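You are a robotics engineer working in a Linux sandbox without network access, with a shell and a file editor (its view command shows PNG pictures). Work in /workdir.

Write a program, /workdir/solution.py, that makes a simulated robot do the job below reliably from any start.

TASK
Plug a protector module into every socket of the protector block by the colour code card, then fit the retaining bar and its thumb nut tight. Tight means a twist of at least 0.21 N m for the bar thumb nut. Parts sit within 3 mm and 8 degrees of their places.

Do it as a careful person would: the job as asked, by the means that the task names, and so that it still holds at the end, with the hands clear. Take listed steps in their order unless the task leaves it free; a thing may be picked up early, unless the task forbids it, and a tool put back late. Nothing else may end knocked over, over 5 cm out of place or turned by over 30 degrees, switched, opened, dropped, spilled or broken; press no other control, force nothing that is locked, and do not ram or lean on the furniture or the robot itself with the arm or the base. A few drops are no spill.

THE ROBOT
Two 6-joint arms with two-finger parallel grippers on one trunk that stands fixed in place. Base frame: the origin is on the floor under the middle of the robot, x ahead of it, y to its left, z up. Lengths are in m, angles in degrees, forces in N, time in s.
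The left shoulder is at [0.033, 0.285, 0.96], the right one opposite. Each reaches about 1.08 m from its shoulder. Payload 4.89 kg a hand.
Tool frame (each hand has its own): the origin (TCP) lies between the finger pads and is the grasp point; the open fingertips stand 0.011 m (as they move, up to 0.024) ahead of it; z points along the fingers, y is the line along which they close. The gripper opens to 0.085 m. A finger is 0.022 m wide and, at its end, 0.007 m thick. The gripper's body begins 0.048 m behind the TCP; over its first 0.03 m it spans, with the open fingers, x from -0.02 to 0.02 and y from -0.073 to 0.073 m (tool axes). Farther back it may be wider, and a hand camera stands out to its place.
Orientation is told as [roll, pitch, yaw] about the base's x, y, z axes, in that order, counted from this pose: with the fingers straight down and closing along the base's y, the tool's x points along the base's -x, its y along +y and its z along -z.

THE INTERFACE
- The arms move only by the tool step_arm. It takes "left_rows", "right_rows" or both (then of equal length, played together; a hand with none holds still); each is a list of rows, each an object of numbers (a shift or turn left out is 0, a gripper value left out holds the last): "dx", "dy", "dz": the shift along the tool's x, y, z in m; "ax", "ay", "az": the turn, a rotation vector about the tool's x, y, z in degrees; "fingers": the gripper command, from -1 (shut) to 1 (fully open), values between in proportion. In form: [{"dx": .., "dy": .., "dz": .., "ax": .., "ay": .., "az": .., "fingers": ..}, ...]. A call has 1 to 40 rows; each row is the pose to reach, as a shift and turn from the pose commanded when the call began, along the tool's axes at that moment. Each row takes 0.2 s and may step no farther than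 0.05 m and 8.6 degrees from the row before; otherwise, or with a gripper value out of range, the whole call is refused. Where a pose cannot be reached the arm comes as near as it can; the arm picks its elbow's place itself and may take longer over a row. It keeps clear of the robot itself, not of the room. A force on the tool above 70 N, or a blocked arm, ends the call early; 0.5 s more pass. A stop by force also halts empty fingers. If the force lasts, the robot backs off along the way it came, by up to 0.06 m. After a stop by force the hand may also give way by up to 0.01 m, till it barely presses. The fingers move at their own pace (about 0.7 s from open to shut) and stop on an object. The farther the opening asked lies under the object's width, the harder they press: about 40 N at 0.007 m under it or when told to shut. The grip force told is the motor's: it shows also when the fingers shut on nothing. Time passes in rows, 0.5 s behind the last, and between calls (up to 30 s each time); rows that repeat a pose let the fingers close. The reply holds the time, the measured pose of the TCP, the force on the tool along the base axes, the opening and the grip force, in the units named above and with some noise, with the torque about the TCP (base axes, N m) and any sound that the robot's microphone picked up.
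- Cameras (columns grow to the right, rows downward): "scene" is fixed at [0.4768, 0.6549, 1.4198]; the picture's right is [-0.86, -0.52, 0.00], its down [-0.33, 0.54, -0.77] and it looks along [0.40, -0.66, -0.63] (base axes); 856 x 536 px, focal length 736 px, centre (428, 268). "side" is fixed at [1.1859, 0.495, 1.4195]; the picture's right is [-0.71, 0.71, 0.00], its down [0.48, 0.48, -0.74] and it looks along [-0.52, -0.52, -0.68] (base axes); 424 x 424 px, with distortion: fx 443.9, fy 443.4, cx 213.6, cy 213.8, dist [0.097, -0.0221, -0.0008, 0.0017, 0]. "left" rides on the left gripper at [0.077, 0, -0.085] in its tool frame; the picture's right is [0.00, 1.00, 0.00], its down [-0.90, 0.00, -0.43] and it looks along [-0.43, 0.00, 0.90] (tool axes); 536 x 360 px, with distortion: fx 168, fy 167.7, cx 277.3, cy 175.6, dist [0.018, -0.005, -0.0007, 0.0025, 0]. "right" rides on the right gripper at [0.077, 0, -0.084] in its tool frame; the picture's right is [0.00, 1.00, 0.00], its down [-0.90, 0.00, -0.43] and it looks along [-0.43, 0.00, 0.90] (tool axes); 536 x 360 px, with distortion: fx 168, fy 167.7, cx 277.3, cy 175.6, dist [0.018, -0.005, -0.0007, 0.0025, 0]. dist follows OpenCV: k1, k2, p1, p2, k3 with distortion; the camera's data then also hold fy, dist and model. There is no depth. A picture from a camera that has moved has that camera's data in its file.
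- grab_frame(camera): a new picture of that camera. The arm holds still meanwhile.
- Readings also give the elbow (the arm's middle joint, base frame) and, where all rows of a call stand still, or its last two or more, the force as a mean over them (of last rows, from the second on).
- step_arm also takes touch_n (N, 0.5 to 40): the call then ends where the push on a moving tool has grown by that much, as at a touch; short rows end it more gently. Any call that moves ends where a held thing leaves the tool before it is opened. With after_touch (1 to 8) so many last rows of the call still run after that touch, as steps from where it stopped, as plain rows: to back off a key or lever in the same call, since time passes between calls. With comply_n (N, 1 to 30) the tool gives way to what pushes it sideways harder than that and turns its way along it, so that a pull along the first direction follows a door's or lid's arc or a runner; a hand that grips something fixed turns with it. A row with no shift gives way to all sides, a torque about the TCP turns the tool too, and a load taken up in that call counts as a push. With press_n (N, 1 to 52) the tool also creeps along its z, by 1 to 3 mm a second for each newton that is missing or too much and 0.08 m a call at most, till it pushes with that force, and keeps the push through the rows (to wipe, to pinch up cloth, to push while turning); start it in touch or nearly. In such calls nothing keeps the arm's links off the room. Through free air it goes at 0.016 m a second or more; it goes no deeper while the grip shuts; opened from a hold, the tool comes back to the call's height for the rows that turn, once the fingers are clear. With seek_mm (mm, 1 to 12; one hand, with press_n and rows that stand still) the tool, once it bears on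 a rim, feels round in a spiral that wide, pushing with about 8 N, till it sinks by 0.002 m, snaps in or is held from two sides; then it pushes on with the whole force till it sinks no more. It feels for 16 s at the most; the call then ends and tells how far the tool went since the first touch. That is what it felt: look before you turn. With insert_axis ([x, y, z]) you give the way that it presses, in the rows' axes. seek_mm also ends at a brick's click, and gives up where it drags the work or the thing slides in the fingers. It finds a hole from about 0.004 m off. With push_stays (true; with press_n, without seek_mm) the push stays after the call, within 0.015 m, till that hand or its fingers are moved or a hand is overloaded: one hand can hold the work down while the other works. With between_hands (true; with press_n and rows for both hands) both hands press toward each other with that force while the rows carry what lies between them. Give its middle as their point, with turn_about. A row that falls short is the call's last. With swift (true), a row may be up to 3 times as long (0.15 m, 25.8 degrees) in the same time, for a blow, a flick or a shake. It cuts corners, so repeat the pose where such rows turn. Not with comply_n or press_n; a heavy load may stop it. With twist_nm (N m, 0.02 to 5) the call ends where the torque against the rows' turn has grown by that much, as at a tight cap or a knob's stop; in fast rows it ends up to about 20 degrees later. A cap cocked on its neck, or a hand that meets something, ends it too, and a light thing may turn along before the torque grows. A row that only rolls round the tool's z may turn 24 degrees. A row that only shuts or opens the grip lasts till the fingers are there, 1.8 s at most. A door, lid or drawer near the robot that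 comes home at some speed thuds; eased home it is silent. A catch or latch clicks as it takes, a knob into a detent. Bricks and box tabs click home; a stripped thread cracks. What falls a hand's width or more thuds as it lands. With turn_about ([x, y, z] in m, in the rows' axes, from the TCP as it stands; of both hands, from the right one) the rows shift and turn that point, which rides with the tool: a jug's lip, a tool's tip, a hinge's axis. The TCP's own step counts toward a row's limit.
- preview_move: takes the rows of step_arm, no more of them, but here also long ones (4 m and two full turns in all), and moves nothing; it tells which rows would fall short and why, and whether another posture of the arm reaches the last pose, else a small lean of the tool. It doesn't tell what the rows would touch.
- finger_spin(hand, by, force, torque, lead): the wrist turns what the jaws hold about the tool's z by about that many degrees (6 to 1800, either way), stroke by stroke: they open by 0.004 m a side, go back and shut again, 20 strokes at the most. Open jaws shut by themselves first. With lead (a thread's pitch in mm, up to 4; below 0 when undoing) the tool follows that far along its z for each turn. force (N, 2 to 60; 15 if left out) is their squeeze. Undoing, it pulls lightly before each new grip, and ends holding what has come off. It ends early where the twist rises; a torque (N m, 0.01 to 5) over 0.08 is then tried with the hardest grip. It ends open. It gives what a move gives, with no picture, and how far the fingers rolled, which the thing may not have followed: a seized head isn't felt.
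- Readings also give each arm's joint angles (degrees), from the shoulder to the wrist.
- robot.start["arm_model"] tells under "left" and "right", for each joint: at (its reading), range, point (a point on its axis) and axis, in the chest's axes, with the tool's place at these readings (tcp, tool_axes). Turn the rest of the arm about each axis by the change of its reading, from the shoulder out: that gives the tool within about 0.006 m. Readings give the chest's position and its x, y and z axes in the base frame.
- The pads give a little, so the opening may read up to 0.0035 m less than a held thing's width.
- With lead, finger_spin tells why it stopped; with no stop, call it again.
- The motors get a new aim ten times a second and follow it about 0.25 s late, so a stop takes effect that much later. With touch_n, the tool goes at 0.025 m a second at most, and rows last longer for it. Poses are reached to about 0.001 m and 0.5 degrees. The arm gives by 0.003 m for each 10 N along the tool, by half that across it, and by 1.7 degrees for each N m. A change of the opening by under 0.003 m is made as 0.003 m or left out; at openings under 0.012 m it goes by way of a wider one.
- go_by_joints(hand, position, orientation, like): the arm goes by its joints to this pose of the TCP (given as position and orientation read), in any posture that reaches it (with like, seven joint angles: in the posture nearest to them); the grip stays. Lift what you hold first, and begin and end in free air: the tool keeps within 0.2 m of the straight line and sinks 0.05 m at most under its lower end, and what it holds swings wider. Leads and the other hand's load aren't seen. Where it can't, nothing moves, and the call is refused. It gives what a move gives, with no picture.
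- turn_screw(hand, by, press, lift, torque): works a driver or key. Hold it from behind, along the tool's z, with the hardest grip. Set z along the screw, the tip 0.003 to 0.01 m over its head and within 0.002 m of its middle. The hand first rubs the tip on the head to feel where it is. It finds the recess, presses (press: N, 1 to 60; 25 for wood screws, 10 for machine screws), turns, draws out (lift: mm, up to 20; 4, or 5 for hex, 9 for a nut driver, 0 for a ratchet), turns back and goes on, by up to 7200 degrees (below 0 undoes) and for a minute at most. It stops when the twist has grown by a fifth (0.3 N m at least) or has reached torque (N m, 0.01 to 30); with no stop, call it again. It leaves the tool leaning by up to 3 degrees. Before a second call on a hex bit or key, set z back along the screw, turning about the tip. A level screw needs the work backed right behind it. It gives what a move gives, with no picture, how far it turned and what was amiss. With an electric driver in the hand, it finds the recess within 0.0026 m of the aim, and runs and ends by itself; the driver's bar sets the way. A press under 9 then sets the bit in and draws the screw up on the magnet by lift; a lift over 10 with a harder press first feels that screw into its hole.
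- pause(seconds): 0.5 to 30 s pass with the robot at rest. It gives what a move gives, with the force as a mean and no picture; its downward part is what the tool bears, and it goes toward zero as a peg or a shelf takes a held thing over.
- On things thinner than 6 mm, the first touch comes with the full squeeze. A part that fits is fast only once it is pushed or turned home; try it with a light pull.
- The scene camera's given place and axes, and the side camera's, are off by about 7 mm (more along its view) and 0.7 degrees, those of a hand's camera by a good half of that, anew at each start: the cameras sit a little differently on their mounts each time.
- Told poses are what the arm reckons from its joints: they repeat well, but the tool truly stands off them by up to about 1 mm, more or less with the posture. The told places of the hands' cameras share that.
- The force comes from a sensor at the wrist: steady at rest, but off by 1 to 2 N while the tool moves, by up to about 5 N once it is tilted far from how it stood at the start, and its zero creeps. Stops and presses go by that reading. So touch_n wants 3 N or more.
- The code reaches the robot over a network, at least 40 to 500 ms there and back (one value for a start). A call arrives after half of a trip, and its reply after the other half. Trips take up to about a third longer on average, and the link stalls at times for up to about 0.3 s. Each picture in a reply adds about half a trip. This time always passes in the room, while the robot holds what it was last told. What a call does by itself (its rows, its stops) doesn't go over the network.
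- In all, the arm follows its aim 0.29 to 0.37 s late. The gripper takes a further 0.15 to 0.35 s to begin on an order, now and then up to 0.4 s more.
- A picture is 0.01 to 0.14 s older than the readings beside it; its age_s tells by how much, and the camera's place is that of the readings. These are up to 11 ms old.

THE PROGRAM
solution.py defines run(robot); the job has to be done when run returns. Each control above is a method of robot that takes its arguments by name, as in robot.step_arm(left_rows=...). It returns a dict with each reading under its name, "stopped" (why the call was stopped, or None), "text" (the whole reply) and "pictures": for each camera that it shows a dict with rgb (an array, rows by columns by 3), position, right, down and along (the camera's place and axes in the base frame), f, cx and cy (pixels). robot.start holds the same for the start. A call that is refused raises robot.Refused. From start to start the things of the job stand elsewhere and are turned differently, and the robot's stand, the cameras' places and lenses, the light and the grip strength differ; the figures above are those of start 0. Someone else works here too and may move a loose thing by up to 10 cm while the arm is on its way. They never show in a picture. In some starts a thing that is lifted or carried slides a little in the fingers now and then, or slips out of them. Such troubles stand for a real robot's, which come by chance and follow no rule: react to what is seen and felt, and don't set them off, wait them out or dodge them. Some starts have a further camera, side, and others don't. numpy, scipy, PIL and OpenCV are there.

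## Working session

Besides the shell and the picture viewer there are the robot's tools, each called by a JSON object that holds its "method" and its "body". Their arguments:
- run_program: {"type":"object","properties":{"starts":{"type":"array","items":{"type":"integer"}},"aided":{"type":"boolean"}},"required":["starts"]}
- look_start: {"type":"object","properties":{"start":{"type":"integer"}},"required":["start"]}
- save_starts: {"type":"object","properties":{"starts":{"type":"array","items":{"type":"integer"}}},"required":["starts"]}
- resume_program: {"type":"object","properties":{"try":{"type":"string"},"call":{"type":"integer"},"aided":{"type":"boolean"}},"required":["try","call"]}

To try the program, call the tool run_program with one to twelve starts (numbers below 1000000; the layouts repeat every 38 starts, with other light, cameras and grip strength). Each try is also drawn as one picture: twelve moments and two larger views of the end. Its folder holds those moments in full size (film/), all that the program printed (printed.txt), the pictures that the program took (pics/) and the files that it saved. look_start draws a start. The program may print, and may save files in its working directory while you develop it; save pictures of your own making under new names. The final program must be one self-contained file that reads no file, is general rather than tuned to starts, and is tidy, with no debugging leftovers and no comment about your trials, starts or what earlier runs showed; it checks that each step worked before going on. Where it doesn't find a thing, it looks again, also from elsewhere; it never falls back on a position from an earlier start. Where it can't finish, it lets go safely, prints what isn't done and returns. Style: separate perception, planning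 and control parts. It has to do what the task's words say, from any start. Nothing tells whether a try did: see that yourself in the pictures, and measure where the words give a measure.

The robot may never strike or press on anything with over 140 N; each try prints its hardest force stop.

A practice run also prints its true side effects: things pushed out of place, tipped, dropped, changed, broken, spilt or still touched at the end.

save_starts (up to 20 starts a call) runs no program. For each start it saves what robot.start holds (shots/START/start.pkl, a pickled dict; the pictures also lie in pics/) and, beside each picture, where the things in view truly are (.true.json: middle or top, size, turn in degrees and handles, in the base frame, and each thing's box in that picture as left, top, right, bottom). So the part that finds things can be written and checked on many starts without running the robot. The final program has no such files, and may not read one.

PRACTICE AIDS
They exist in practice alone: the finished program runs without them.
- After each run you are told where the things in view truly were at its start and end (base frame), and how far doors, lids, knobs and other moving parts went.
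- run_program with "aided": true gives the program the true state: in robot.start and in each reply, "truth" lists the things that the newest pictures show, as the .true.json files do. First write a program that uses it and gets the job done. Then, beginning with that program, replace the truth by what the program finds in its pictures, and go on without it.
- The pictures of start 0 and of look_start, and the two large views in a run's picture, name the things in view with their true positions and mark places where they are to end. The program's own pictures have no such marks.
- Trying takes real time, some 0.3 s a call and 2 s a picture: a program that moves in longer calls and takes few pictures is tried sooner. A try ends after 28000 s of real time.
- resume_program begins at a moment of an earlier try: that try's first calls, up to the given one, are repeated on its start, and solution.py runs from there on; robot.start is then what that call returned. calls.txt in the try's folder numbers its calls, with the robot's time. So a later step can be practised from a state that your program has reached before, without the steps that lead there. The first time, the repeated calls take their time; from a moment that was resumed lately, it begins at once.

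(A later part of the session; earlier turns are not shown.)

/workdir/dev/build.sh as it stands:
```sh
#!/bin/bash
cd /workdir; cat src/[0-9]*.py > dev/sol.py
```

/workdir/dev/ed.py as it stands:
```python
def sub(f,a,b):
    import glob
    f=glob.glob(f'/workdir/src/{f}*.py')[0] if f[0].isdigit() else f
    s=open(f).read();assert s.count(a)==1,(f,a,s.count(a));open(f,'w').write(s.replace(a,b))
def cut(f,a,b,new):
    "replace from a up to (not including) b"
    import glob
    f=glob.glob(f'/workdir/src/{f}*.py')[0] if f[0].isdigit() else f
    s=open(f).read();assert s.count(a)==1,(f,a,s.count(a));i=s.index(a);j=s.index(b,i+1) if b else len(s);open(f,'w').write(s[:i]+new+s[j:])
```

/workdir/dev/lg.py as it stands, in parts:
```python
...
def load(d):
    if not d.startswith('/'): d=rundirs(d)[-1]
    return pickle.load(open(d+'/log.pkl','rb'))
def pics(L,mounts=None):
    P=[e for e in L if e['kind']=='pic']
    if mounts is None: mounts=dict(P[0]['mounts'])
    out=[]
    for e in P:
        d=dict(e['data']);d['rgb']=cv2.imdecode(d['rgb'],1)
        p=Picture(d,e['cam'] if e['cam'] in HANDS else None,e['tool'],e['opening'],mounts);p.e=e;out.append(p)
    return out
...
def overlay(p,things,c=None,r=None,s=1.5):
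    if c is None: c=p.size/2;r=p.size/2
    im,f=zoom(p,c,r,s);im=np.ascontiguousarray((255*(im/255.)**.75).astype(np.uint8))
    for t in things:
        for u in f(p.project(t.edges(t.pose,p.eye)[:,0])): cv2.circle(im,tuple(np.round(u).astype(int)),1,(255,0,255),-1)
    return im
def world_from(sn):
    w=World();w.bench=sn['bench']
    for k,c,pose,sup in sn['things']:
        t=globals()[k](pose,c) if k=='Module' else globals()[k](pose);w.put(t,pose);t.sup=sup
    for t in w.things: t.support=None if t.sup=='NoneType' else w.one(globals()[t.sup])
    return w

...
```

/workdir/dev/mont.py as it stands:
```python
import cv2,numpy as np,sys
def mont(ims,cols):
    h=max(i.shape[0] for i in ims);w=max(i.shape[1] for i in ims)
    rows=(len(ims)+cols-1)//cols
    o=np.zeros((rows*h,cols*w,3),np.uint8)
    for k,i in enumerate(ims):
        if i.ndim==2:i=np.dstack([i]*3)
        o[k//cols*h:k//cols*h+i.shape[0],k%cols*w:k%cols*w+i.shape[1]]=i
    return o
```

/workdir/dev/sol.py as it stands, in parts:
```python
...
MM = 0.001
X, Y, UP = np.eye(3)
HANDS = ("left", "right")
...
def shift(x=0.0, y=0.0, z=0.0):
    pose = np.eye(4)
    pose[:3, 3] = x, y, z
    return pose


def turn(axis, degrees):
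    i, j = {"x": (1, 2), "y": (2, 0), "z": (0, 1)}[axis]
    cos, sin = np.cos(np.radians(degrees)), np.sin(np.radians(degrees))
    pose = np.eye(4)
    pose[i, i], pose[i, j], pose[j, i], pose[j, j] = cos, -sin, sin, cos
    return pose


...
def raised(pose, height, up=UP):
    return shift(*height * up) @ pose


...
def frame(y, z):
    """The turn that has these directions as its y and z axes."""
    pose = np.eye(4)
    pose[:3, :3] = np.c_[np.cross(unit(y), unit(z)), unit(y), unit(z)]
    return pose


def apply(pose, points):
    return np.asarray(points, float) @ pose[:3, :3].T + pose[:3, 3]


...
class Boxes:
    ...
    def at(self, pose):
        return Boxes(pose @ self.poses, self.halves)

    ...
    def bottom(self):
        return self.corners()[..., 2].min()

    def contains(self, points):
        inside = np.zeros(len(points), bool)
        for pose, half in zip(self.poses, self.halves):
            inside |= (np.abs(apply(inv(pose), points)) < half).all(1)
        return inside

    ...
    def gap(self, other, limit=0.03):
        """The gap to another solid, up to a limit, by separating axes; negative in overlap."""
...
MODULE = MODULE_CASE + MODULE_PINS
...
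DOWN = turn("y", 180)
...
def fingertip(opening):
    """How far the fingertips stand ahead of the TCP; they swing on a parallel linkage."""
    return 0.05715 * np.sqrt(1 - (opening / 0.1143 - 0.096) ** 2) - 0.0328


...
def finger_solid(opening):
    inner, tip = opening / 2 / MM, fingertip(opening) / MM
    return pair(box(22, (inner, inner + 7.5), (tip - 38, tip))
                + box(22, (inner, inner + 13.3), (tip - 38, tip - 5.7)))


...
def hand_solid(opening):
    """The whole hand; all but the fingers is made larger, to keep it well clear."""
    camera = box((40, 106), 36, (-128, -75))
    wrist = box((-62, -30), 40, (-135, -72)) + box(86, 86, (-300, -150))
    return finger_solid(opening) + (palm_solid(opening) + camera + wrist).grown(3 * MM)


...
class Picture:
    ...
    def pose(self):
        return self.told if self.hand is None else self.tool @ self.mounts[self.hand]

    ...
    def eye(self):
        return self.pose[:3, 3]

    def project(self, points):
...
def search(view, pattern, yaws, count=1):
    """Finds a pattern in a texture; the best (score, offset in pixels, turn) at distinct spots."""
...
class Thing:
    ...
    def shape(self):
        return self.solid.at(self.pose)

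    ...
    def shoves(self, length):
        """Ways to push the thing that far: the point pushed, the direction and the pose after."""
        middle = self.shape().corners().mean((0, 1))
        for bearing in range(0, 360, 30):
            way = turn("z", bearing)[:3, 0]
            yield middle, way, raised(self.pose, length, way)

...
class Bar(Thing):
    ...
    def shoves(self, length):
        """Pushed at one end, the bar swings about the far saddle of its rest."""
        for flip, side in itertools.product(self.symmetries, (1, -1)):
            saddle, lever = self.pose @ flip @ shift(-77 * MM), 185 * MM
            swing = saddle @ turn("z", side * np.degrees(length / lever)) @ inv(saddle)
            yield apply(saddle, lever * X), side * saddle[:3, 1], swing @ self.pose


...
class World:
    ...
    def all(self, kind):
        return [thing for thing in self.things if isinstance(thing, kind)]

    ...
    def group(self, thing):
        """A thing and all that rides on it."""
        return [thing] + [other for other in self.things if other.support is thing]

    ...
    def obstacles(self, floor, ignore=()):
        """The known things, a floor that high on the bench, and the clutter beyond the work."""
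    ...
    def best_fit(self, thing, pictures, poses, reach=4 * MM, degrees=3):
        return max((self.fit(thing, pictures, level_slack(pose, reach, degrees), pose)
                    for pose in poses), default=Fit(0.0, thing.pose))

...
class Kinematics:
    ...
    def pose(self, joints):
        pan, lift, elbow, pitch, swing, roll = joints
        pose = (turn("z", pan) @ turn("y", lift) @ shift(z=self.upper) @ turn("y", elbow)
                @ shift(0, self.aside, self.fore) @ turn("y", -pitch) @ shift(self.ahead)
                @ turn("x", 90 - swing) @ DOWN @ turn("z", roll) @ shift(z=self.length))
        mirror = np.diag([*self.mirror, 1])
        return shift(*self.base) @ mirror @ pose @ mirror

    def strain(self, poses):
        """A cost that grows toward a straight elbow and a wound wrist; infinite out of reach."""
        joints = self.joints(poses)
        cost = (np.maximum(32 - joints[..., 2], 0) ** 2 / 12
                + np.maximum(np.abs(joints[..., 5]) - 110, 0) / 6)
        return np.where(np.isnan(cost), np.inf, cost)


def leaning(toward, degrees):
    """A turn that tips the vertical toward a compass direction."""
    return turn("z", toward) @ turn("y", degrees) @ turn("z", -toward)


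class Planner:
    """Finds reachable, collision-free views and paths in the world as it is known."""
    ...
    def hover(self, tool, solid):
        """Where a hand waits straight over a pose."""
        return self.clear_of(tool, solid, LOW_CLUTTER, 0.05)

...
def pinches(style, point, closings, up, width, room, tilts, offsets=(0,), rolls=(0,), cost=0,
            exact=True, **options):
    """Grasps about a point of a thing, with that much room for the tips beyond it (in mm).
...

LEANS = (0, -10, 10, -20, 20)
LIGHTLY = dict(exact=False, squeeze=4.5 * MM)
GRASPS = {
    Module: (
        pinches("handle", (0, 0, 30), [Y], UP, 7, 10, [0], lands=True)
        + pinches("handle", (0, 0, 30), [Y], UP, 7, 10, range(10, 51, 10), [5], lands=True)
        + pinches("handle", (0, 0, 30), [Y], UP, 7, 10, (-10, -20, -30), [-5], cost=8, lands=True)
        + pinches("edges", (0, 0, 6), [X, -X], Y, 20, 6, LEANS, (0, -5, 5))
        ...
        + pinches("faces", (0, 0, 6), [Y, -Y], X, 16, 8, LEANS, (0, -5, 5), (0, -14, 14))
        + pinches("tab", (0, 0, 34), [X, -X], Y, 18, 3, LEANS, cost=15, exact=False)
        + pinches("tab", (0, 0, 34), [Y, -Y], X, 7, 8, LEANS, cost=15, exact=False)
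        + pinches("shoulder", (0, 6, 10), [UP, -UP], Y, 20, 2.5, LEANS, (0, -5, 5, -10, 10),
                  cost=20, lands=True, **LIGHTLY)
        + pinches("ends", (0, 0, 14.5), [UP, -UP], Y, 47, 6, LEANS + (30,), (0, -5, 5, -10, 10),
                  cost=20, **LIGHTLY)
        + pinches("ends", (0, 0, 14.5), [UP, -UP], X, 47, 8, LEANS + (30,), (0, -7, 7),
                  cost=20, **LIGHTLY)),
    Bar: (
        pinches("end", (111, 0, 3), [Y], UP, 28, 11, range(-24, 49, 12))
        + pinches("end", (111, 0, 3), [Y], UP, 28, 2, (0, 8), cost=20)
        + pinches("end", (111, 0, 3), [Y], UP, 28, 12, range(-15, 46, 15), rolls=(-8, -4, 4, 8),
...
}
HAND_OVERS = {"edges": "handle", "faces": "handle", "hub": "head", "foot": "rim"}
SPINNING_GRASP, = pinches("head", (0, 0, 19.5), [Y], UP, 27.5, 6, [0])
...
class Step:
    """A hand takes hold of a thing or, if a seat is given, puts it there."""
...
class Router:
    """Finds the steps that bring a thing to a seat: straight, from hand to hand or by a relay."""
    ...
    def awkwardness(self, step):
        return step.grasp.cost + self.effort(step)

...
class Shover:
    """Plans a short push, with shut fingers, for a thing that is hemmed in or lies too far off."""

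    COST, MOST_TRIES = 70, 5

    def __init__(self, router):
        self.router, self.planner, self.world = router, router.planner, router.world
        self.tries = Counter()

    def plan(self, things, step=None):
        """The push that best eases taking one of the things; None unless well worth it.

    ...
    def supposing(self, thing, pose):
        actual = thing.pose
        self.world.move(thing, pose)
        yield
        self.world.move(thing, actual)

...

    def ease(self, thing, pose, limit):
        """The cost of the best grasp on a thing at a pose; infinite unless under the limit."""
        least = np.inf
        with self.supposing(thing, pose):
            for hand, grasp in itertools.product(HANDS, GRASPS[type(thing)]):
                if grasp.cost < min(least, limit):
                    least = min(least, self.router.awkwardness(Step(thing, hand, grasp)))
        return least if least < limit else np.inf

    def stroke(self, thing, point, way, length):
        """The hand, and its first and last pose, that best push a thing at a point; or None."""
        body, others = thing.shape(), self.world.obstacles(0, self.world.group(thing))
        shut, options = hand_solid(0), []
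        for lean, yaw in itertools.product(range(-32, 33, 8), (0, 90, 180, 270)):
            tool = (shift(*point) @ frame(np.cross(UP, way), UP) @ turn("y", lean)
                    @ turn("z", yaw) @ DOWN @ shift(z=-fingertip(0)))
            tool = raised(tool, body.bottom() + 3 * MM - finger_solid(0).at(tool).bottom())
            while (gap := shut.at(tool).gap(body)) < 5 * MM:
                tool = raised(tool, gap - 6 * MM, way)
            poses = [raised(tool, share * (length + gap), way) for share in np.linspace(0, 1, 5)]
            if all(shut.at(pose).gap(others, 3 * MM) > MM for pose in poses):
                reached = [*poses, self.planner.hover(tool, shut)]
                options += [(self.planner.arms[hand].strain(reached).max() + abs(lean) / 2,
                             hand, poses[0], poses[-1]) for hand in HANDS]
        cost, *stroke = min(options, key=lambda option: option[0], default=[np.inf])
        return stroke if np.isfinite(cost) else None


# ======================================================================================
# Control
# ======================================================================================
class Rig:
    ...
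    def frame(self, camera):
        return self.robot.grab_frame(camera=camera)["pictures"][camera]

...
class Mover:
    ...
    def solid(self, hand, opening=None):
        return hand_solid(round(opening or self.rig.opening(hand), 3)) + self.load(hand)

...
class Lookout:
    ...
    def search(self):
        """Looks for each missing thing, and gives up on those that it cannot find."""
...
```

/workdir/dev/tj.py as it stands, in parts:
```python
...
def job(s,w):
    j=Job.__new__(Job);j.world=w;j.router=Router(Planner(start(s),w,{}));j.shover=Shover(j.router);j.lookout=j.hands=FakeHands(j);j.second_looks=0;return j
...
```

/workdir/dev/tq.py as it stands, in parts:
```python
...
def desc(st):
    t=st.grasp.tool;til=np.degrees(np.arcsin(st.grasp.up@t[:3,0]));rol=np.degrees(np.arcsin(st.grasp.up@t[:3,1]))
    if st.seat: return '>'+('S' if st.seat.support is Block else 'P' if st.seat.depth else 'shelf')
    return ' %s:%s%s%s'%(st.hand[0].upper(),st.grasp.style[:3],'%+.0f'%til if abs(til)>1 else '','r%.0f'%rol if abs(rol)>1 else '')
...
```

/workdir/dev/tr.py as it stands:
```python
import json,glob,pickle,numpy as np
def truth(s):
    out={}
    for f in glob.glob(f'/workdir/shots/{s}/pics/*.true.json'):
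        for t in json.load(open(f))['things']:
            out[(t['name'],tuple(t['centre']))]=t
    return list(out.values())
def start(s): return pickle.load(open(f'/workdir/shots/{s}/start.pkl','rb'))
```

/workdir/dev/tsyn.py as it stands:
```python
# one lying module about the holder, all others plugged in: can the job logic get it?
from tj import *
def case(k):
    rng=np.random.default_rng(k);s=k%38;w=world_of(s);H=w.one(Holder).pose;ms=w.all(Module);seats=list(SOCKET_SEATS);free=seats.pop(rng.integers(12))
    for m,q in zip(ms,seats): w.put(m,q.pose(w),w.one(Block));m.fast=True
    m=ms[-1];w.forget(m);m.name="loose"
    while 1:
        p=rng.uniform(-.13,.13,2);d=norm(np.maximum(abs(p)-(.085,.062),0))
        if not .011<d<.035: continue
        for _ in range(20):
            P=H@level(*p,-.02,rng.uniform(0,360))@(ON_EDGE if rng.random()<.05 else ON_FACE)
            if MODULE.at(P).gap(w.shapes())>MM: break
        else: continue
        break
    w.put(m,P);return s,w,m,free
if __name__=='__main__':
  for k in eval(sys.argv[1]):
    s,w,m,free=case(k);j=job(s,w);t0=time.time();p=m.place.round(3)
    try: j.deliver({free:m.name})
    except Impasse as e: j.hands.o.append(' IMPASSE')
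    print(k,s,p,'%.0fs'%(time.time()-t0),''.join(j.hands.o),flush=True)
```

View /workdir/v/s.png

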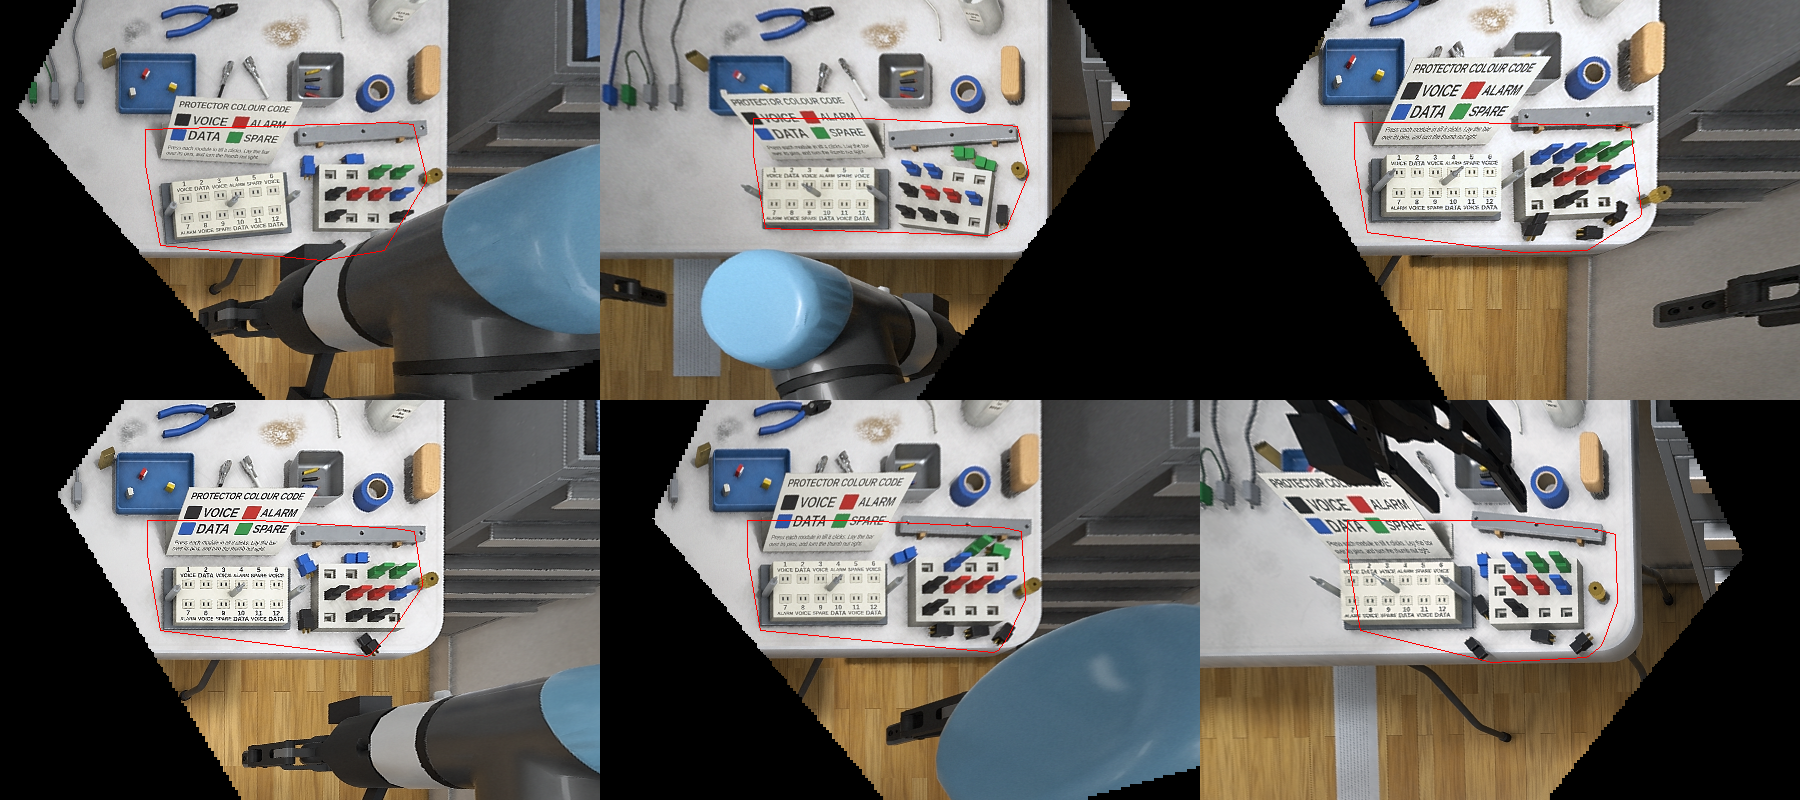

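```bash
cd /workdir/dev && cat > tg.py <<'E'
from tsyn import *
WIDE=range(-30,31,10)
C=dict(
 shallow=pinches("edges",(0,4,10),[X,-X],Y,20,3,WIDE,(0,-7,7,-13,13),exact=False),
 edges30=pinches("edges",(0,0,10),[X,-X],Y,20,6.5,(-30,30),(0,-7,7,-13,13),(0,-14,14),exact=False),
 edges7=pinches("edges",(0,0,10),[X,-X],Y,20,4,WIDE,(0,-7,7,-13,13),(-7,7),exact=False),
 edges20=pinches("edges",(0,0,10),[X,-X],Y,20,6.5,WIDE,(0,-7,7,-13,13),(-20,20),exact=False),
 tabs=pinches("tab",(0,0,34),[X,-X],Y,18,3,WIDE,(0,-5,5),exact=False),
 tab7=pinches("tab",(0,0,34),[X,-X],Y,18,6.5,WIDE,(0,-5,5),(-7,7),exact=False),
 tab14=pinches("tab",(0,0,34),[X,-X],Y,18,6.5,WIDE,(0,-5,5),(-14,14),exact=False),
 sh30=pinches("shoulder",(0,6,10),[UP,-UP],Y,20,2.5,(-30,30),(0,-5,5,-10,10)),
 sh5=pinches("shoulder",(0,6,10),[UP,-UP],Y,20,3,WIDE,(0,-5,5,-10,10),(-5,5)),
 ends5=pinches("ends",(0,0,14.5),[UP,-UP],Y,47,6.5,WIDE,(0,-5,5,-10,10),(-5,5)),
)
L=load('013*start44');P=pics(L);w=world_from(P[-1].e['world']);m=[t for t in w.all(Module) if t.support is None][0]
cases=[(44,6,w,m)]+[(k,*case(k)[:3]) for k in eval(sys.argv[1])]
for k,s,w,m in cases:
    R=Router(Planner(start(s),w,{}));o=[]
    for n,G in C.items():
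        e=[(R.awkwardness(Step(m,h,g)),desc(Step(m,h,g))) for h in HANDS for g in G];e=[x for x in e if x[0]<np.inf]
        if e: o.append('%s %d %.0f%s'%(n,len(e),*min(e)))
    print(k,' | '.join(o))
E
python tg.py '[26,37,145,209,223,247]'
```

```text
44 tabs 2 20 L:tab-20 | tab7 6 34 L:tab-20r-7 | tab14 6 83 L:tab-19r-14 | sh30 8 44 L:sho+30 | sh5 20 29 L:sho+20r-5 | ends5 2 69 L:end+20r-5
26 
37 
145 edges7 2 62 L:edg-20r-7 | tabs 12 28 L:tab-30 | tab7 32 44 R:tab-30r7 | tab14 12 86 L:tab-19r-14 | sh5 4 66 R:sho+30r5
209 sh30 12 29 L:sho-30 | sh5 27 36 R:sho-30r5
223 edges7 1 91 R:edg-10r7 | tab7 5 40 R:tab-20r7 | tab14 3 93 R:tab-19r14 | sh5 2 64 L:sho-20r5
247 tab14 2 130 L:tab-19r14 | sh5 1 50 R:sho-30r5
```

```bash
cd /workdir/dev && cat ed.py && python - <<'E'
from ed import *
sub('44','''LEANS = (0, -10, 10, -20, 20)
''','''LEANS = (0, -10, 10, -20, 20, -30, 30)
''')
sub('44','''        + pinches("tab", (0, 0, 34), [X, -X], Y, 18, 3, LEANS, cost=15, exact=False)
''','''        + pinches("edges", (0, 0, 10), [X, -X], Y, 20, 4, LEANS, (0, -7, 7, -13, 13), (-7, 7))
        + pinches("tab", (0, 0, 34), [X, -X], Y, 18, 3, LEANS, (0, -5, 5), cost=15, exact=False)
        + pinches("tab", (0, 0, 34), [X, -X], Y, 18, 6.5, LEANS, (0, -5, 5), (-7, 7), cost=25)
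''')
sub('44','''        + pinches("shoulder", (0, 6, 10), [UP, -UP], Y, 20, 2.5, LEANS, (0, -5, 5, -10, 10),
                  cost=20, lands=True, **LIGHTLY)
        + pinches("ends", (0, 0, 14.5), [UP, -UP], Y, 47, 6, LEANS + (30,), (0, -5, 5, -10, 10),
                  cost=20, **LIGHTLY)
        + pinches("ends", (0, 0, 14.5), [UP, -UP], X, 47, 8, LEANS + (30,), (0, -7, 7),
                  cost=20, **LIGHTLY)),
''','''        + pinches("shoulder", (0, 6, 10), [UP, -UP], Y, 20, 2.5, LEANS, (0, -5, 5, -10, 10),
                  cost=20, lands=True, **LIGHTLY)
        + pinches("shoulder", (0, 6, 10), [UP, -UP], Y, 20, 2.5, LEANS, (0, -5, 5, -10, 10),
                  (-5, 5), cost=50, lands=True, **LIGHTLY)
        + pinches("ends", (0, 0, 14.5), [UP, -UP], Y, 47, 6, LEANS, (0, -5, 5, -10, 10),
                  cost=20, **LIGHTLY)
        + pinches("ends", (0, 0, 14.5), [UP, -UP], X, 47, 8, LEANS, (0, -7, 7),
                  cost=20, **LIGHTLY)),
''')
E
cat > tg2.py <<'E'
# contact area of each pad with the module, for each grasp
from tq import *
import collections
def area(g,solid):
    out=[]
    tip=fingertip(g.width);x,z=np.meshgrid(np.arange(-10.75,11,.5)*MM,tip-np.arange(.25,30,.5)*MM)
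    for sgn in(1,-1):
        best=0
        for d in (0.3,1.3,2.3):
            P=np.stack([x,0*x+sgn*(g.width/2-d*MM),z],-1).reshape(-1,3);a=solid.contains(apply(g.tool,P)).sum()*.25
            if a>0: best=a;break
        out.append(best)
    return min(out)
R=collections.defaultdict(list)
for g in GRASPS[Module]:
    t=g.tool;til=np.degrees(np.arcsin(g.up@t[:3,0]));rol=np.degrees(np.arcsin(g.up@t[:3,1]))
    if til>-1 and t[:3,1].sum()>0 or 0: R[g.style,tuple(g.up),g.exact,round(til/5)*5,round(rol)].append(int(area(g,MODULE)))
for k,v in R.items(): print(k[0],np.argmax(k[1]),*k[2:],v)
print(len(GRASPS[Module]))
E
./build.sh; python tg2.py
```

```text
def sub(f,a,b):
    import glob
    f=glob.glob(f'/workdir/src/{f}*.py')[0] if f[0].isdigit() else f
    s=open(f).read();assert s.count(a)==1,(f,a,s.count(a));open(f,'w').write(s.replace(a,b))
def cut(f,a,b,new):
    "replace from a up to (not including) b"
    import glob
    f=glob.glob(f'/workdir/src/{f}*.py')[0] if f[0].isdigit() else f
    s=open(f).read();assert s.count(a)==1,(f,a,s.count(a));i=s.index(a);j=s.index(b,i+1) if b else len(s);open(f,'w').write(s[:i]+new+s[j:])
handle 2 True 0 0 [324]
handle 2 True 10 0 [253]
handle 2 True 20 0 [249]
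handle 2 True 30 0 [246]
handle 2 True 40 0 [244]
handle 2 True 50 0 [240]
edges 1 True 0 0 [238, 280, 168]
edges 1 True 10 0 [220, 236, 162]
edges 1 True 20 0 [209, 197, 163]
edges 1 True 30 0 [193, 156, 169]
edges 1 False 0 0 [290, 203, 203, 116, 116]
edges 1 False 0 14 [80, 56, 56, 32, 32]
edges 1 False 0 -14 [80, 56, 56, 32, 32]
edges 1 False 10 0 [254, 165, 192, 88, 116]
edges 1 False 10 14 [44, 21, 42, 8, 28]
edges 1 False 10 -14 [44, 21, 42, 8, 28]
edges 1 False 20 0 [218, 128, 189, 61, 122]
edges 1 False 20 14 [19, 2, 26, 7, 24]
edges 1 False 20 -14 [19, 2, 26, 7, 24]
edges 1 False 30 0 [182, 92, 192, 35, 136]
edges 1 False 30 14 [8, 5, 20, 11, 20]
edges 1 False 30 -14 [8, 5, 20, 11, 20]
faces 0 True 0 0 [306, 216, 360]
faces 0 False 0 14 [102, 72, 120]
faces 0 False 0 -14 [102, 72, 120]
faces 0 True 10 0 [264, 180, 324]
faces 0 False 10 14 [62, 38, 84]
faces 0 False 10 -14 [62, 38, 84]
faces 0 True 20 0 [225, 144, 294]
faces 0 False 20 14 [26, 8, 51]
faces 0 False 20 -14 [26, 8, 51]
faces 0 True 30 0 [187, 110, 264]
faces 0 False 30 14 [9, 0, 33]
faces 0 False 30 -14 [9, 0, 33]
edges 1 False 0 7 [90, 63, 63, 36, 36]
edges 1 False 0 -7 [90, 63, 63, 36, 36]
edges 1 False 10 7 [54, 27, 49, 11, 32]
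edges 1 False 10 -7 [54, 27, 49, 11, 32]
edges 1 False 20 7 [24, 4, 33, 13, 29]
edges 1 False 20 -7 [24, 4, 33, 13, 29]
edges 1 False 30 7 [11, 9, 24, 18, 24]
edges 1 False 30 -7 [11, 9, 24, 18, 24]
tab 1 False 0 0 [97, 65, 139]
tab 1 False 10 0 [59, 35, 94]
tab 1 False 20 0 [23, 7, 49]
tab 1 False 30 0 [5, 0, 24]
tab 1 False 0 7 [75, 50, 117]
tab 1 False 0 -7 [75, 50, 117]
tab 1 False 10 7 [63, 37, 96]
tab 1 False 10 -7 [63, 37, 96]
tab 1 False 20 7 [26, 9, 56]
tab 1 False 20 -7 [26, 9, 56]
tab 1 False 30 7 [8, 0, 30]
tab 1 False 30 -7 [8, 0, 30]
tab 0 False 0 0 [255]
tab 0 False 10 0 [242]
tab 0 False 20 0 [241]
tab 0 False 30 0 [250]
shoulder 1 False 0 0 [90, 72, 72, 49, 49]
shoulder 1 False 10 0 [52, 33, 50, 18, 40]
shoulder 1 False 20 0 [24, 7, 31, 0, 30]
shoulder 1 False 30 0 [12, 0, 23, 0, 23]
shoulder 1 False 0 5 [40, 32, 32, 22, 22]
shoulder 1 False 0 -5 [40, 32, 32, 22, 22]
shoulder 1 False 10 5 [8, 2, 10, 0, 10]
shoulder 1 False 10 -5 [8, 2, 10, 0, 10]
shoulder 1 False 20 5 [2, 0, 5, 0, 5]
shoulder 1 False 20 -5 [2, 0, 5, 0, 5]
shoulder 1 False 30 5 [0, 0, 4, 0, 4]
shoulder 1 False 30 -5 [0, 0, 4, 0, 4]
ends 1 False 0 0 [16, 16, 16, 8, 8]
ends 1 False 10 0 [18, 18, 17, 9, 8]
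ends 1 False 20 0 [14, 11, 17, 5, 9]
ends 1 False 30 0 [9, 5, 15, 0, 9]
ends 0 False 0 0 [16, 16, 16]
ends 0 False 10 0 [17, 15, 17]
ends 0 False 20 0 [14, 8, 17]
ends 0 False 30 0 [10, 8, 17]
989
```

```bash
cd /workdir/dev && python - <<'E'
from ed import *
cut('44','LEANS = (0, -10','HAND_OVERS =','''def biting(solid, grasps):
    """Those grasps whose pads both meet enough of a solid; the less they do, the dearer."""
    pad = np.array([(x, 0, -z) for x in np.arange(-10.5, 11) for z in np.arange(0.5, 20)]) * MM
    kept = []
    for grasp in grasps:
        pads = (grasp.tool @ shift(0, side * (grasp.width / 2 - 2 * MM), fingertip(grasp.width))
                for side in (1, -1))
        area = min(solid.contains(apply(pose, pad)).sum() for pose in pads)
        if area >= 10:
            kept.append(replace(grasp, cost=grasp.cost + 400 / area))
    return kept


LEANS, SPREAD = range(-30, 31, 10), range(-10, 11, 5)
LIGHTLY = dict(exact=False, squeeze=4.5 * MM)
GRASPS = {
    Module: biting(
        MODULE,
        pinches("handle", (0, 0, 30), [Y], UP, 7, 10, [0], lands=True)
        + pinches("handle", (0, 0, 30), [Y], UP, 7, 10, range(10, 51, 10), [5], lands=True)
        + pinches("handle", (0, 0, 30), [Y], UP, 7, 10, (-10, -20, -30), [-5], cost=8, lands=True)
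        + pinches("edges", (0, 0, 6), [X, -X], Y, 20, 6, LEANS, (0, -5, 5))
        + pinches("edges", (0, 0, 10), [X, -X], Y, 20, 6.5, LEANS, (0, -7, 7, -13, 13),
                  (0, -7, 7, -14, 14), exact=False)
        + pinches("faces", (0, 0, 6), [Y, -Y], X, 16, 8, LEANS, (0, -5, 5), (0, -14, 14))
        + pinches("tab", (0, 0, 34), [X, -X], Y, 19, 3, LEANS, SPREAD, cost=15, exact=False)
        + pinches("tab", (0, 0, 34), [X, -X], Y, 19, 6.5, LEANS, SPREAD, (0, -7, 7, -14, 14),
                  cost=15, exact=False)
        + pinches("tab", (0, 0, 34), [Y, -Y], X, 7, 8, LEANS, cost=15, exact=False)
        + pinches("shoulder", (0, 6, 10), [UP, -UP], Y, 20, 2.5, LEANS, SPREAD, (0, -4, 4),
                  cost=15, lands=True, **LIGHTLY)
        + pinches("ends", (0, 0, 14.5), [UP, -UP], Y, 47, 6.5, LEANS, SPREAD, (0, -5, 5), **LIGHTLY)
        + pinches("ends", (0, 0, 14.5), [UP, -UP], X, 47, 8, LEANS, (0, -7, 7), **LIGHTLY)),
    Bar: (
        pinches("end", (111, 0, 3), [Y], UP, 28, 11, range(-24, 49, 12))
        + pinches("end", (111, 0, 3), [Y], UP, 28, 2, (0, 8), cost=20)
        + pinches("end", (111, 0, 3), [Y], UP, 28, 12, range(-15, 46, 15), rolls=(-8, -4, 4, 8),
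                  cost=120)
        + pinches("middle", (0, 0, 3), [Y], UP, 28, 2.3, [0], range(-75, 76, 25), cost=30)),
    Nut: (
        pinches("head", (0, 0, 19.5), [Y], UP, 27.5, 10, range(-30, 41, 10))
        + pinches("head", (0, 0, 19.5), [Y], UP, 27.5, 4, [0], cost=10)
        + pinches("hub", (0, 0, 1), [X, -X], Y, 14, 8, LEANS[1:-1], (0, -4, 4))
        + pinches("rim", (0, 0, 22), [X, -X], Y, 27.5, 7, LEANS[1:-1], (0, -5, 5), (0, -10, 10))
        + pinches("foot", (0, 0, 4), [Y], -UP, 14, 5, LEANS[1:-1])),
}
''')
cut('46','    def ease(self','    def stroke(','''    def ease(self, thing, pose, limit):
        """The cost of taking a thing at a pose. Where there is no way, the nearer the better."""
        least = self.HOPELESS * min(norm(pose[:3, 3] - arm.base)
                                    for arm in self.planner.arms.values())
        with self.supposing(thing, pose):
            for hand, grasp in itertools.product(HANDS, GRASPS[type(thing)]):
                if grasp.cost < min(least, limit, self.COST):
                    least = min(least, self.router.awkwardness(Step(thing, hand, grasp)))
        return least

''')
sub('46','COST, MOST_TRIES = 70, 5','COST, HOPELESS, MOST_TRIES = 70, 2000, 5')
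sub('25','for bearing in range(0, 360, 30):\n            way','for bearing in range(0, 360, 15):\n            way')
E
./build.sh; python tg2.py | tail -1;  time python -c "import sol"; python tsyn.py '[26,37,145,209,223,247,32,168]'
```

```text
1125
26 26 [ 0.957 -0.069  0.748] 1s  |thumb R:hea-10>shelf IMPASSE
37 37 [0.974 0.012 0.748] 1s  IMPASSE
145 31 [ 0.941 -0.002  0.748] 5s  |loose R:tab-30>shelf |loose R:edg-10 L:han>S
209 19 [0.978 0.024 0.748] 5s  |loose L:sho-30>shelf |loose R:edg-10 L:han+10>S
223 33 [ 0.912 -0.042  0.748] 10s  |loose R:tab-20r7>shelf |loose R:edg-10 L:han+20>S
247 19 [0.957 0.019 0.748] 5s  |loose L:tab-19r14[52]>shelf |loose R:edg L:han+10>S
32 32 [ 0.914 -0.049  0.75 ] 1s  |SHOVE loose right [  0. -65.] |loose R:fac-10 L:han>S
168 16 [ 0.917 -0.015  0.75 ] 2s  |SHOVE loose right [ 0. 76.] |loose L:fac+30[53] R:han+40>S
real	0m0.586s
user	0m0.754s
sys	0m0.032s
```

```bash
cd /workdir/dev && python - <<'E'
from tsyn import *
for k in (26,37):
    s,w,m,free=case(k);j=job(s,w);S=j.shover
    for L in (.01,.02,.04,.06):
        print(k,L,[(round(np.degrees(np.arctan2(way[1],way[0]))),bool(S.stroke(m,p,way,L))) for p,way,pose in list(m.shoves(L)) if S.free(m,pose)])
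    for h in HANDS:
        a=j.router.planner.arms[h];d=m.place-a.base;b=np.degrees(np.arctan2(d[1],d[0]))
        print(h,[(l,round(float(a.strain(shift(*m.place)@leaning(b+180,l)@DOWN@shift(z=-.024))),0)) for l in range(0,45,5)])
E
```

```text
26 0.01 [(60, False), (75, False), (-75, False), (-60, False)]
26 0.02 [(75, False), (-75, False)]
26 0.04 [(-90, False)]
26 0.06 [(-105, False)]
left [(0, inf), (5, inf), (10, inf), (15, inf), (20, inf), (25, 20.0), (30, 1.0), (35, 0.0), (40, 0.0)]
right [(0, inf), (5, inf), (10, 21.0), (15, 0.0), (20, 0.0), (25, 0.0), (30, 0.0), (35, 0.0), (40, 0.0)]
37 0.01 [(0, False)]
37 0.02 [(0, False), (15, False), (30, False), (45, False)]
37 0.04 [(15, False), (30, False), (45, False), (60, False)]
37 0.06 [(30, False), (45, False), (60, False)]
left [(0, inf), (5, inf), (10, inf), (15, inf), (20, 14.0), (25, 0.0), (30, 0.0), (35, 0.0), (40, 0.0)]
right [(0, inf), (5, inf), (10, inf), (15, inf), (20, inf), (25, 4.0), (30, 0.0), (35, 0.0), (40, 0.0)]
```

```bash
cd /workdir/dev && python - <<'E'
from ed import *
cut('46','    def stroke(',None,'''    def stroke(self, thing, point, way, length):
        """The hand, and its first and last pose, that best push a thing at a point; or None."""
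        body, others = thing.shape(), self.world.obstacles(0, self.world.group(thing))
        shut, least, best = hand_solid(0), np.inf, None
        for along, across, yaw in itertools.product(range(-32, 33, 8), range(-20, 21, 10),
                                                    range(0, 360, 90)):
            tool = (shift(*point) @ frame(np.cross(UP, way), UP) @ turn("y", along)
                    @ turn("x", across) @ turn("z", yaw) @ DOWN @ shift(z=-fingertip(0)))
            tool = raised(tool, body.bottom() + 3 * MM - finger_solid(0).at(tool).bottom())
            while (gap := shut.at(tool).gap(body)) < 5 * MM:
                tool = raised(tool, gap - 6 * MM, way)
            poses = [raised(tool, share * (length + gap), way) for share in np.linspace(0, 1, 5)]
            for hand, arm in self.planner.arms.items():
                cost = (arm.strain([*poses, self.planner.hover(tool, shut)]).max()
                        + abs(along) / 2 + abs(across))
                if cost < least and all(shut.at(pose).gap(others, 3 * MM) > MM for pose in poses):
                    least, best = cost, (hand, poses[0], poses[-1])
        return best


''')
E
./build.sh;  python tsyn.py '[26,37,32,168]'; (python tsyn.py '[k for k in range(300,900,2) if k%38 in (6,11,17,19,21,24,26,27,30,31,33,34,35,36,37)]' > s0.txt &  python tsyn.py '[k for k in range(301,800,2) if k%38 in (6,11,17,19,21,24,26,27,30,31,33,34,35,36,37)]' > s1.txt; wait); cat s0.txt s1.txt | grep -E "IMPASSE|SHOVE" | cut -c1-200; cat s0.txt s1.txt | awk -F'|' '{print $2}' | cut -c9-11 | sort | uniq -c
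```

```text
26 26 [ 0.957 -0.069  0.748] 2s  |thumb R:hea-10>shelf IMPASSE
37 37 [0.974 0.012 0.748] 4s  IMPASSE
32 32 [ 0.914 -0.049  0.75 ] 2s  |SHOVE loose right [  0. -66.] |loose R:fac-10 L:han>S
168 16 [ 0.917 -0.015  0.75 ] 4s  |SHOVE loose right [ 0. 76.] |loose L:fac+30[53] R:han+40>S
444 26 [0.951 0.106 0.75 ] 5s  |SHOVE loose left [25.  0.] |loose L:fac-20>shelf |loose R:fac L:han+10>S
482 26 [0.957 0.05  0.75 ] 8s  |SHOVE loose left [  0. -76.] |loose R:tab-30[58]>shelf |loose R:fac L:han>S
680 34 [ 0.875 -0.067  0.75 ] 8s  IMPASSE
363 21 [0.927 0.104 0.75 ] 11s  |SHOVE loose left [-63.  17.] |loose R:fac-30 L:han>S
      1 
     77 edg
     52 end
      3 fac
      4 hea
      3 ose
     58 sho
     15 tab
```

```bash
cd /workdir/dev && cat > t62.py <<'E'
from lg import *
L=load('013*start62');P=pics(L);mounts=[p for p in P if p.e['n']>42][0].e['mounts'];P=pics(L,mounts)
w=world_from([p for p in P if p.e['n']>42][0].e['world'])
ph=w.all(Module)[-1];Q=[p for p in P if 17<p.e['n']<=42];print([(p.e['n'],p.eye.round(2)) for p in Q])
Q2=sorted(Q,key=lambda p:norm(p.eye-ph.place))[:4]
print(w.best_fit(ph,Q2,[ph.pose]))
ims=[overlay(p,[ph],p.project(ph.place),(60,60),3) for p in Q2]+[overlay(p,[],p.project(np.array([.805,-.08,.754])),(60,60),3) for p in Q[:4]]
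out(ims,4)
E
python t62.py
```

```text
[(18, array([0.84, 0.13, 0.97])), (20, array([ 0.89, -0.07,  0.97])), (22, array([ 0.81, -0.15,  0.97])), (24, array([ 0.89, -0.23,  0.97])), (26, array([ 0.95, -0.14,  0.98])), (28, array([ 0.89, -0.07,  0.97])), (30, array([ 0.81, -0.15,  0.97])), (32, array([ 0.89, -0.23,  0.97])), (34, array([ 0.95, -0.14,  0.98])), (36, array([0.87, 0.05, 0.98])), (38, array([ 0.72, -0.06,  0.97])), (40, array([ 0.72, -0.25,  0.97])), (42, array([ 0.88, -0.34,  0.97]))]
Fit(score=np.float64(0.6343096325145942), pose=array([[ 0.   ,  0.293,  0.956,  1.085],
       [-0.   ,  0.956, -0.293, -0.507],
       [-1.   , -0.   ,  0.   ,  0.751],
       [ 0.   ,  0.   ,  0.   ,  1.   ]]), count=61)
```

View /workdir/v/s.png

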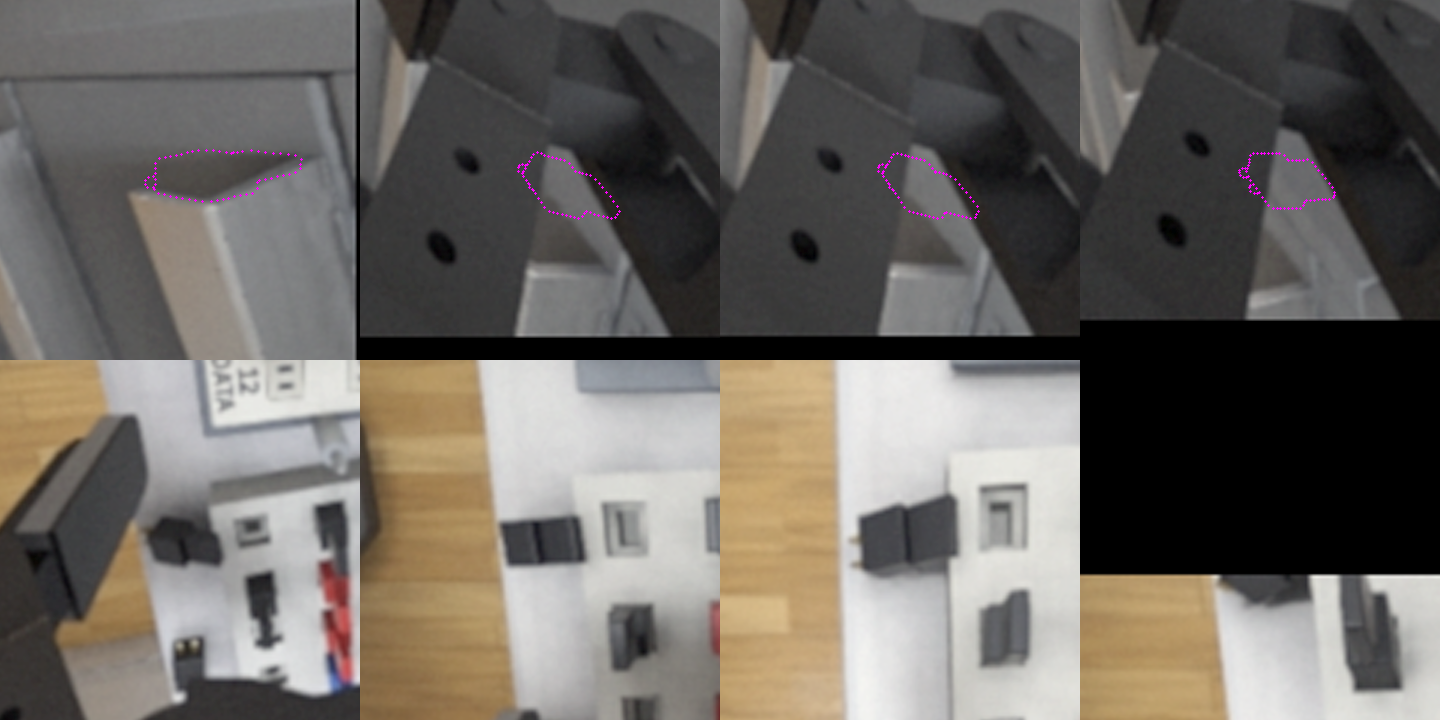

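```bash
cd /workdir && python - <<'E'
import re,glob,numpy as np
np.set_printoptions(suppress=True,precision=2,linewidth=200)
R={}
for f in sorted(glob.glob('runs/013*/out.txt')):
    for l in open(f):
        m=re.search(r'inspected (.*?) (-?[\d.]+)/(\d+) moved \[(.*?)\].* ([\d.]+)$',l)
        if m: R.setdefault(m[1].split()[-1],[]).append([float(m[2]),int(m[3]),*map(float,m[4].split()),float(m[5])])
for k,v in R.items():
    v=np.array(v);print(k,len(v));print(np.quantile(v,[0,.02,.5,.98,1],axis=0))
    if k!='module':print(v)
E
grep -B3 -A12 "slipped" runs/013_start49/out.txt | cut -c1-170; grep -B6 -A3 "missed" runs/013_start73/out.txt | cut -c1-170
```

```text
module 120
[[  0.65  68.    -1.2   -0.9   -3.9   -2.1   -4.5   -4.3    0.4 ]
 [  0.69  73.    -1.1   -0.8   -3.29  -1.59  -3.1   -3.15   0.5 ]
 [  0.82  97.    -0.1    0.1   -0.3    0.    -0.4   -0.     1.3 ]
 [  0.94 104.62   1.09   0.8    0.7    1.36   3.     2.66   4.46]
 [  0.96 107.     1.4    1.     1.2    1.7    4.4    3.7    5.5 ]]
bar 10
[[  0.78 213.    -0.7   -0.6   -0.6   -0.7   -0.7   -0.2    0.8 ]
 [  0.79 214.98  -0.66  -0.58  -0.56  -0.68  -0.65  -0.2    0.8 ]
 [  0.9  231.    -0.25  -0.15  -0.1    0.15   0.     0.     1.15]
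 [  0.95 241.     0.18   0.46   0.75   0.96   0.46   0.1    2.19]
 [  0.95 241.     0.2    0.5    0.8    1.     0.5    0.1    2.3 ]]
[[  0.9  241.    -0.3    0.3   -0.1    1.     0.3   -0.     1.1 ]
 [  0.95 213.    -0.4    0.1   -0.4    0.    -0.3    0.1    1.2 ]
 [  0.93 236.    -0.5   -0.5    0.5    0.4   -0.7   -0.     2.3 ]
 [  0.85 227.    -0.2    0.5   -0.1    0.8    0.2    0.1    1.  ]
 [  0.86 230.    -0.2   -0.5    0.    -0.6    0.     0.1    0.8 ]
 [  0.78 226.    -0.1   -0.3    0.2    0.2   -0.    -0.2    0.8 ]
 [  0.92 235.    -0.4    0.    -0.3    0.4    0.5    0.1    1.5 ]
 [  0.89 232.     0.2   -0.6   -0.6   -0.7   -0.2   -0.     1.3 ]
 [  0.94 241.     0.1    0.2    0.8   -0.    -0.4   -0.2    1.7 ]
 [  0.88 224.    -0.7   -0.3   -0.1    0.1    0.1    0.     0.9 ]]
nut 20
[[  0.66 146.    -1.    -0.6   -0.7   -2.4   -1.5   -5.9    0.4 ]
 [  0.67 148.66  -1.    -0.6   -0.66  -2.1   -1.23  -5.48   0.51]
 [  0.74 156.    -0.45  -0.1   -0.15  -0.45   0.85   0.7    1.3 ]
 [  0.8  161.24   0.42   0.36   0.49   0.79   2.89   6.22   2.12]
 [  0.81 162.     0.5    0.4    0.6    0.9    3.     6.3    2.2 ]]
[[  0.75 157.    -0.5   -0.3   -0.    -1.1    0.8    1.1    0.7 ]
 [  0.7  155.    -0.2    0.1   -0.4    0.9    0.1    6.1    1.8 ]
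 [  0.78 154.    -0.4    0.4   -0.7    0.1    1.1    6.3    2.2 ]
 [  0.66 156.     0.2   -0.2    0.3   -0.4   -0.5   -4.8    1.3 ]
 [  0.81 154.    -0.2    0.2   -0.1    0.3    0.7   -0.5    0.4 ]
 [  0.75 153.    -0.9   -0.    -0.2   -0.8    3.    -3.8    1.4 ]
 [  0.7  159.    -1.    -0.3    0.6   -1.2    1.5   -1.9    1.5 ]
 [  0.68 160.     0.3   -0.2   -0.2   -0.2   -0.     2.7    1.  ]
 [  0.73 156.    -0.6    0.2    0.3   -0.1    0.9    5.3    1.8 ]
 [  0.74 153.    -1.    -0.2   -0.5   -0.6    1.5    1.2    1.3 ]
 [  0.75 159.    -0.5   -0.6    0.3   -1.6    1.    -3.     1.2 ]
 [  0.69 154.     0.5    0.3   -0.     0.5   -0.8   -1.7    0.8 ]
 [  0.77 156.    -0.6   -0.3   -0.6   -0.5    1.9   -5.9    2.  ]
 [  0.72 162.     0.1   -0.    -0.5   -0.8   -0.4    0.6    0.8 ]
 [  0.75 157.    -0.5   -0.4   -0.1   -2.4    2.7   -1.     1.4 ]
 [  0.72 146.     0.1   -0.    -0.6    0.4   -0.5    0.8    0.8 ]
 [  0.78 154.    -0.7   -0.5    0.1   -1.2    1.9    1.8    1.  ]
 [  0.68 156.     0.     0.2   -0.4   -0.3   -1.5    2.6    1.4 ]
 [  0.77 153.     0.2   -0.    -0.1    0.6   -0.    -4.8    1.5 ]
 [  0.74 157.    -0.7   -0.6   -0.4   -1.4    1.4    3.1    1.3 ]]
   #285 t669 closed in blue module -1.5
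   #286 t670 took blue module 0.2 err(-0.6 -0.2 -0.1 0.8° tilt 0)
   #287 >perform>pick>withdraw>glide>follow>play stopped in row 6 (left hand): the held thing left the tool; the commanded pose is now the measured one {}
Trying again: the blue module slipped out of the left hand.
   #307 t711 studied blue module 0.26/234 moved [  -2.6   -1.7   -2.1 -165.9   65.    -2.4] err(0.8 -2.4 13.8 -43.0° tilt 0) 3
   #318 t736 studied blue module 0.08/351 moved [ -88.7 -132.6   43.3  114.   -11.5  -33.6] err(143.1 -96.6 68.2 -24.0° tilt 0) 3
 #318 t736 route blue module [ 0.85 -0.07  0.75] L:handle+20>S2
   #321 t750 confirm module holder 0.84/407 moved [-0.   0.6  0.   0.   0.   0.1] err(-0.3 -0.3 0.4 0.4° tilt 0)
   #321 t750 confirm blue module 0.81/36 moved [-1.3 -1.   0.  -0.   0.  -0.8] err(-0.9 0.3 0.9 -0.5° tilt 0)
   #325 t759 closed in blue module -1.4
   #326 t761 took blue module -0.2 err(-0.9 0.3 -0.1 -0.5° tilt 0)
 #327 t763 route blue module [ 0.85 -0.07  0.8 ]>S2
   #329 t766 confirm protector block 0.80/625 moved [0.5 0.4 0.  0.  0.  0. ] err(0.3 -0.7 0.4 -0.2° tilt 0)
   #329 t766 held blue module 0.00/0 moved [ 0.  0.  0. -0. -0.  0.] err(0.1 -0.0 0.3 0.1° tilt 0)
   #332 t774 sunk blue module 9.3  (0, 0) err(0.1 0.0 0.2 0.6° tilt 1)
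   #334 t776 confirm protector block 0.76/573 moved [-0.4 -0.3  0.   0.   0.  -0. ] err(0.0 -0.3 0.4 -0.2° tilt 0)
      blue module err(-0.2 -0.6 0.5 1.4° tilt 90) absent []
 #26 t74 route black module [0.88 0.01 0.76] L:handle+20>S8
   #29 t94 confirm module holder 0.87/584 moved [ 0.8 -0.   0.   0.   0.  -0.1] err(-0.2 -0.6 0.5 -0.1° tilt 0)
   #29 t94 confirm black module 0.82/36 moved [ 2.1 -0.2  0.   0.   0.  -0.6] err(-0.2 -2.6 1.0 -0.7° tilt 0)
   #33 t104 closed in black module -1.6
   #34 t105 took black module 8.2 err(-0.2 -2.6 0.0 -0.7° tilt 0)
Trying again: the left hand missed the black module.
   #55 t166 studied black module 0.89/190 moved [ -1.3   0.4  -0.5  -1.8  -0.1 179.2] err(0.2 -1.0 0.6 -1.5° tilt 0) 10
 #55 t166 route red module [ 0.88 -0.03  0.76] L:handle+20>S7
   #57 t174 confirm module holder 0.88/518 moved [0.3 0.  0.  0.  0.  0. ] err(-0.2 -0.9 0.5 -0.1° tilt 0)
```

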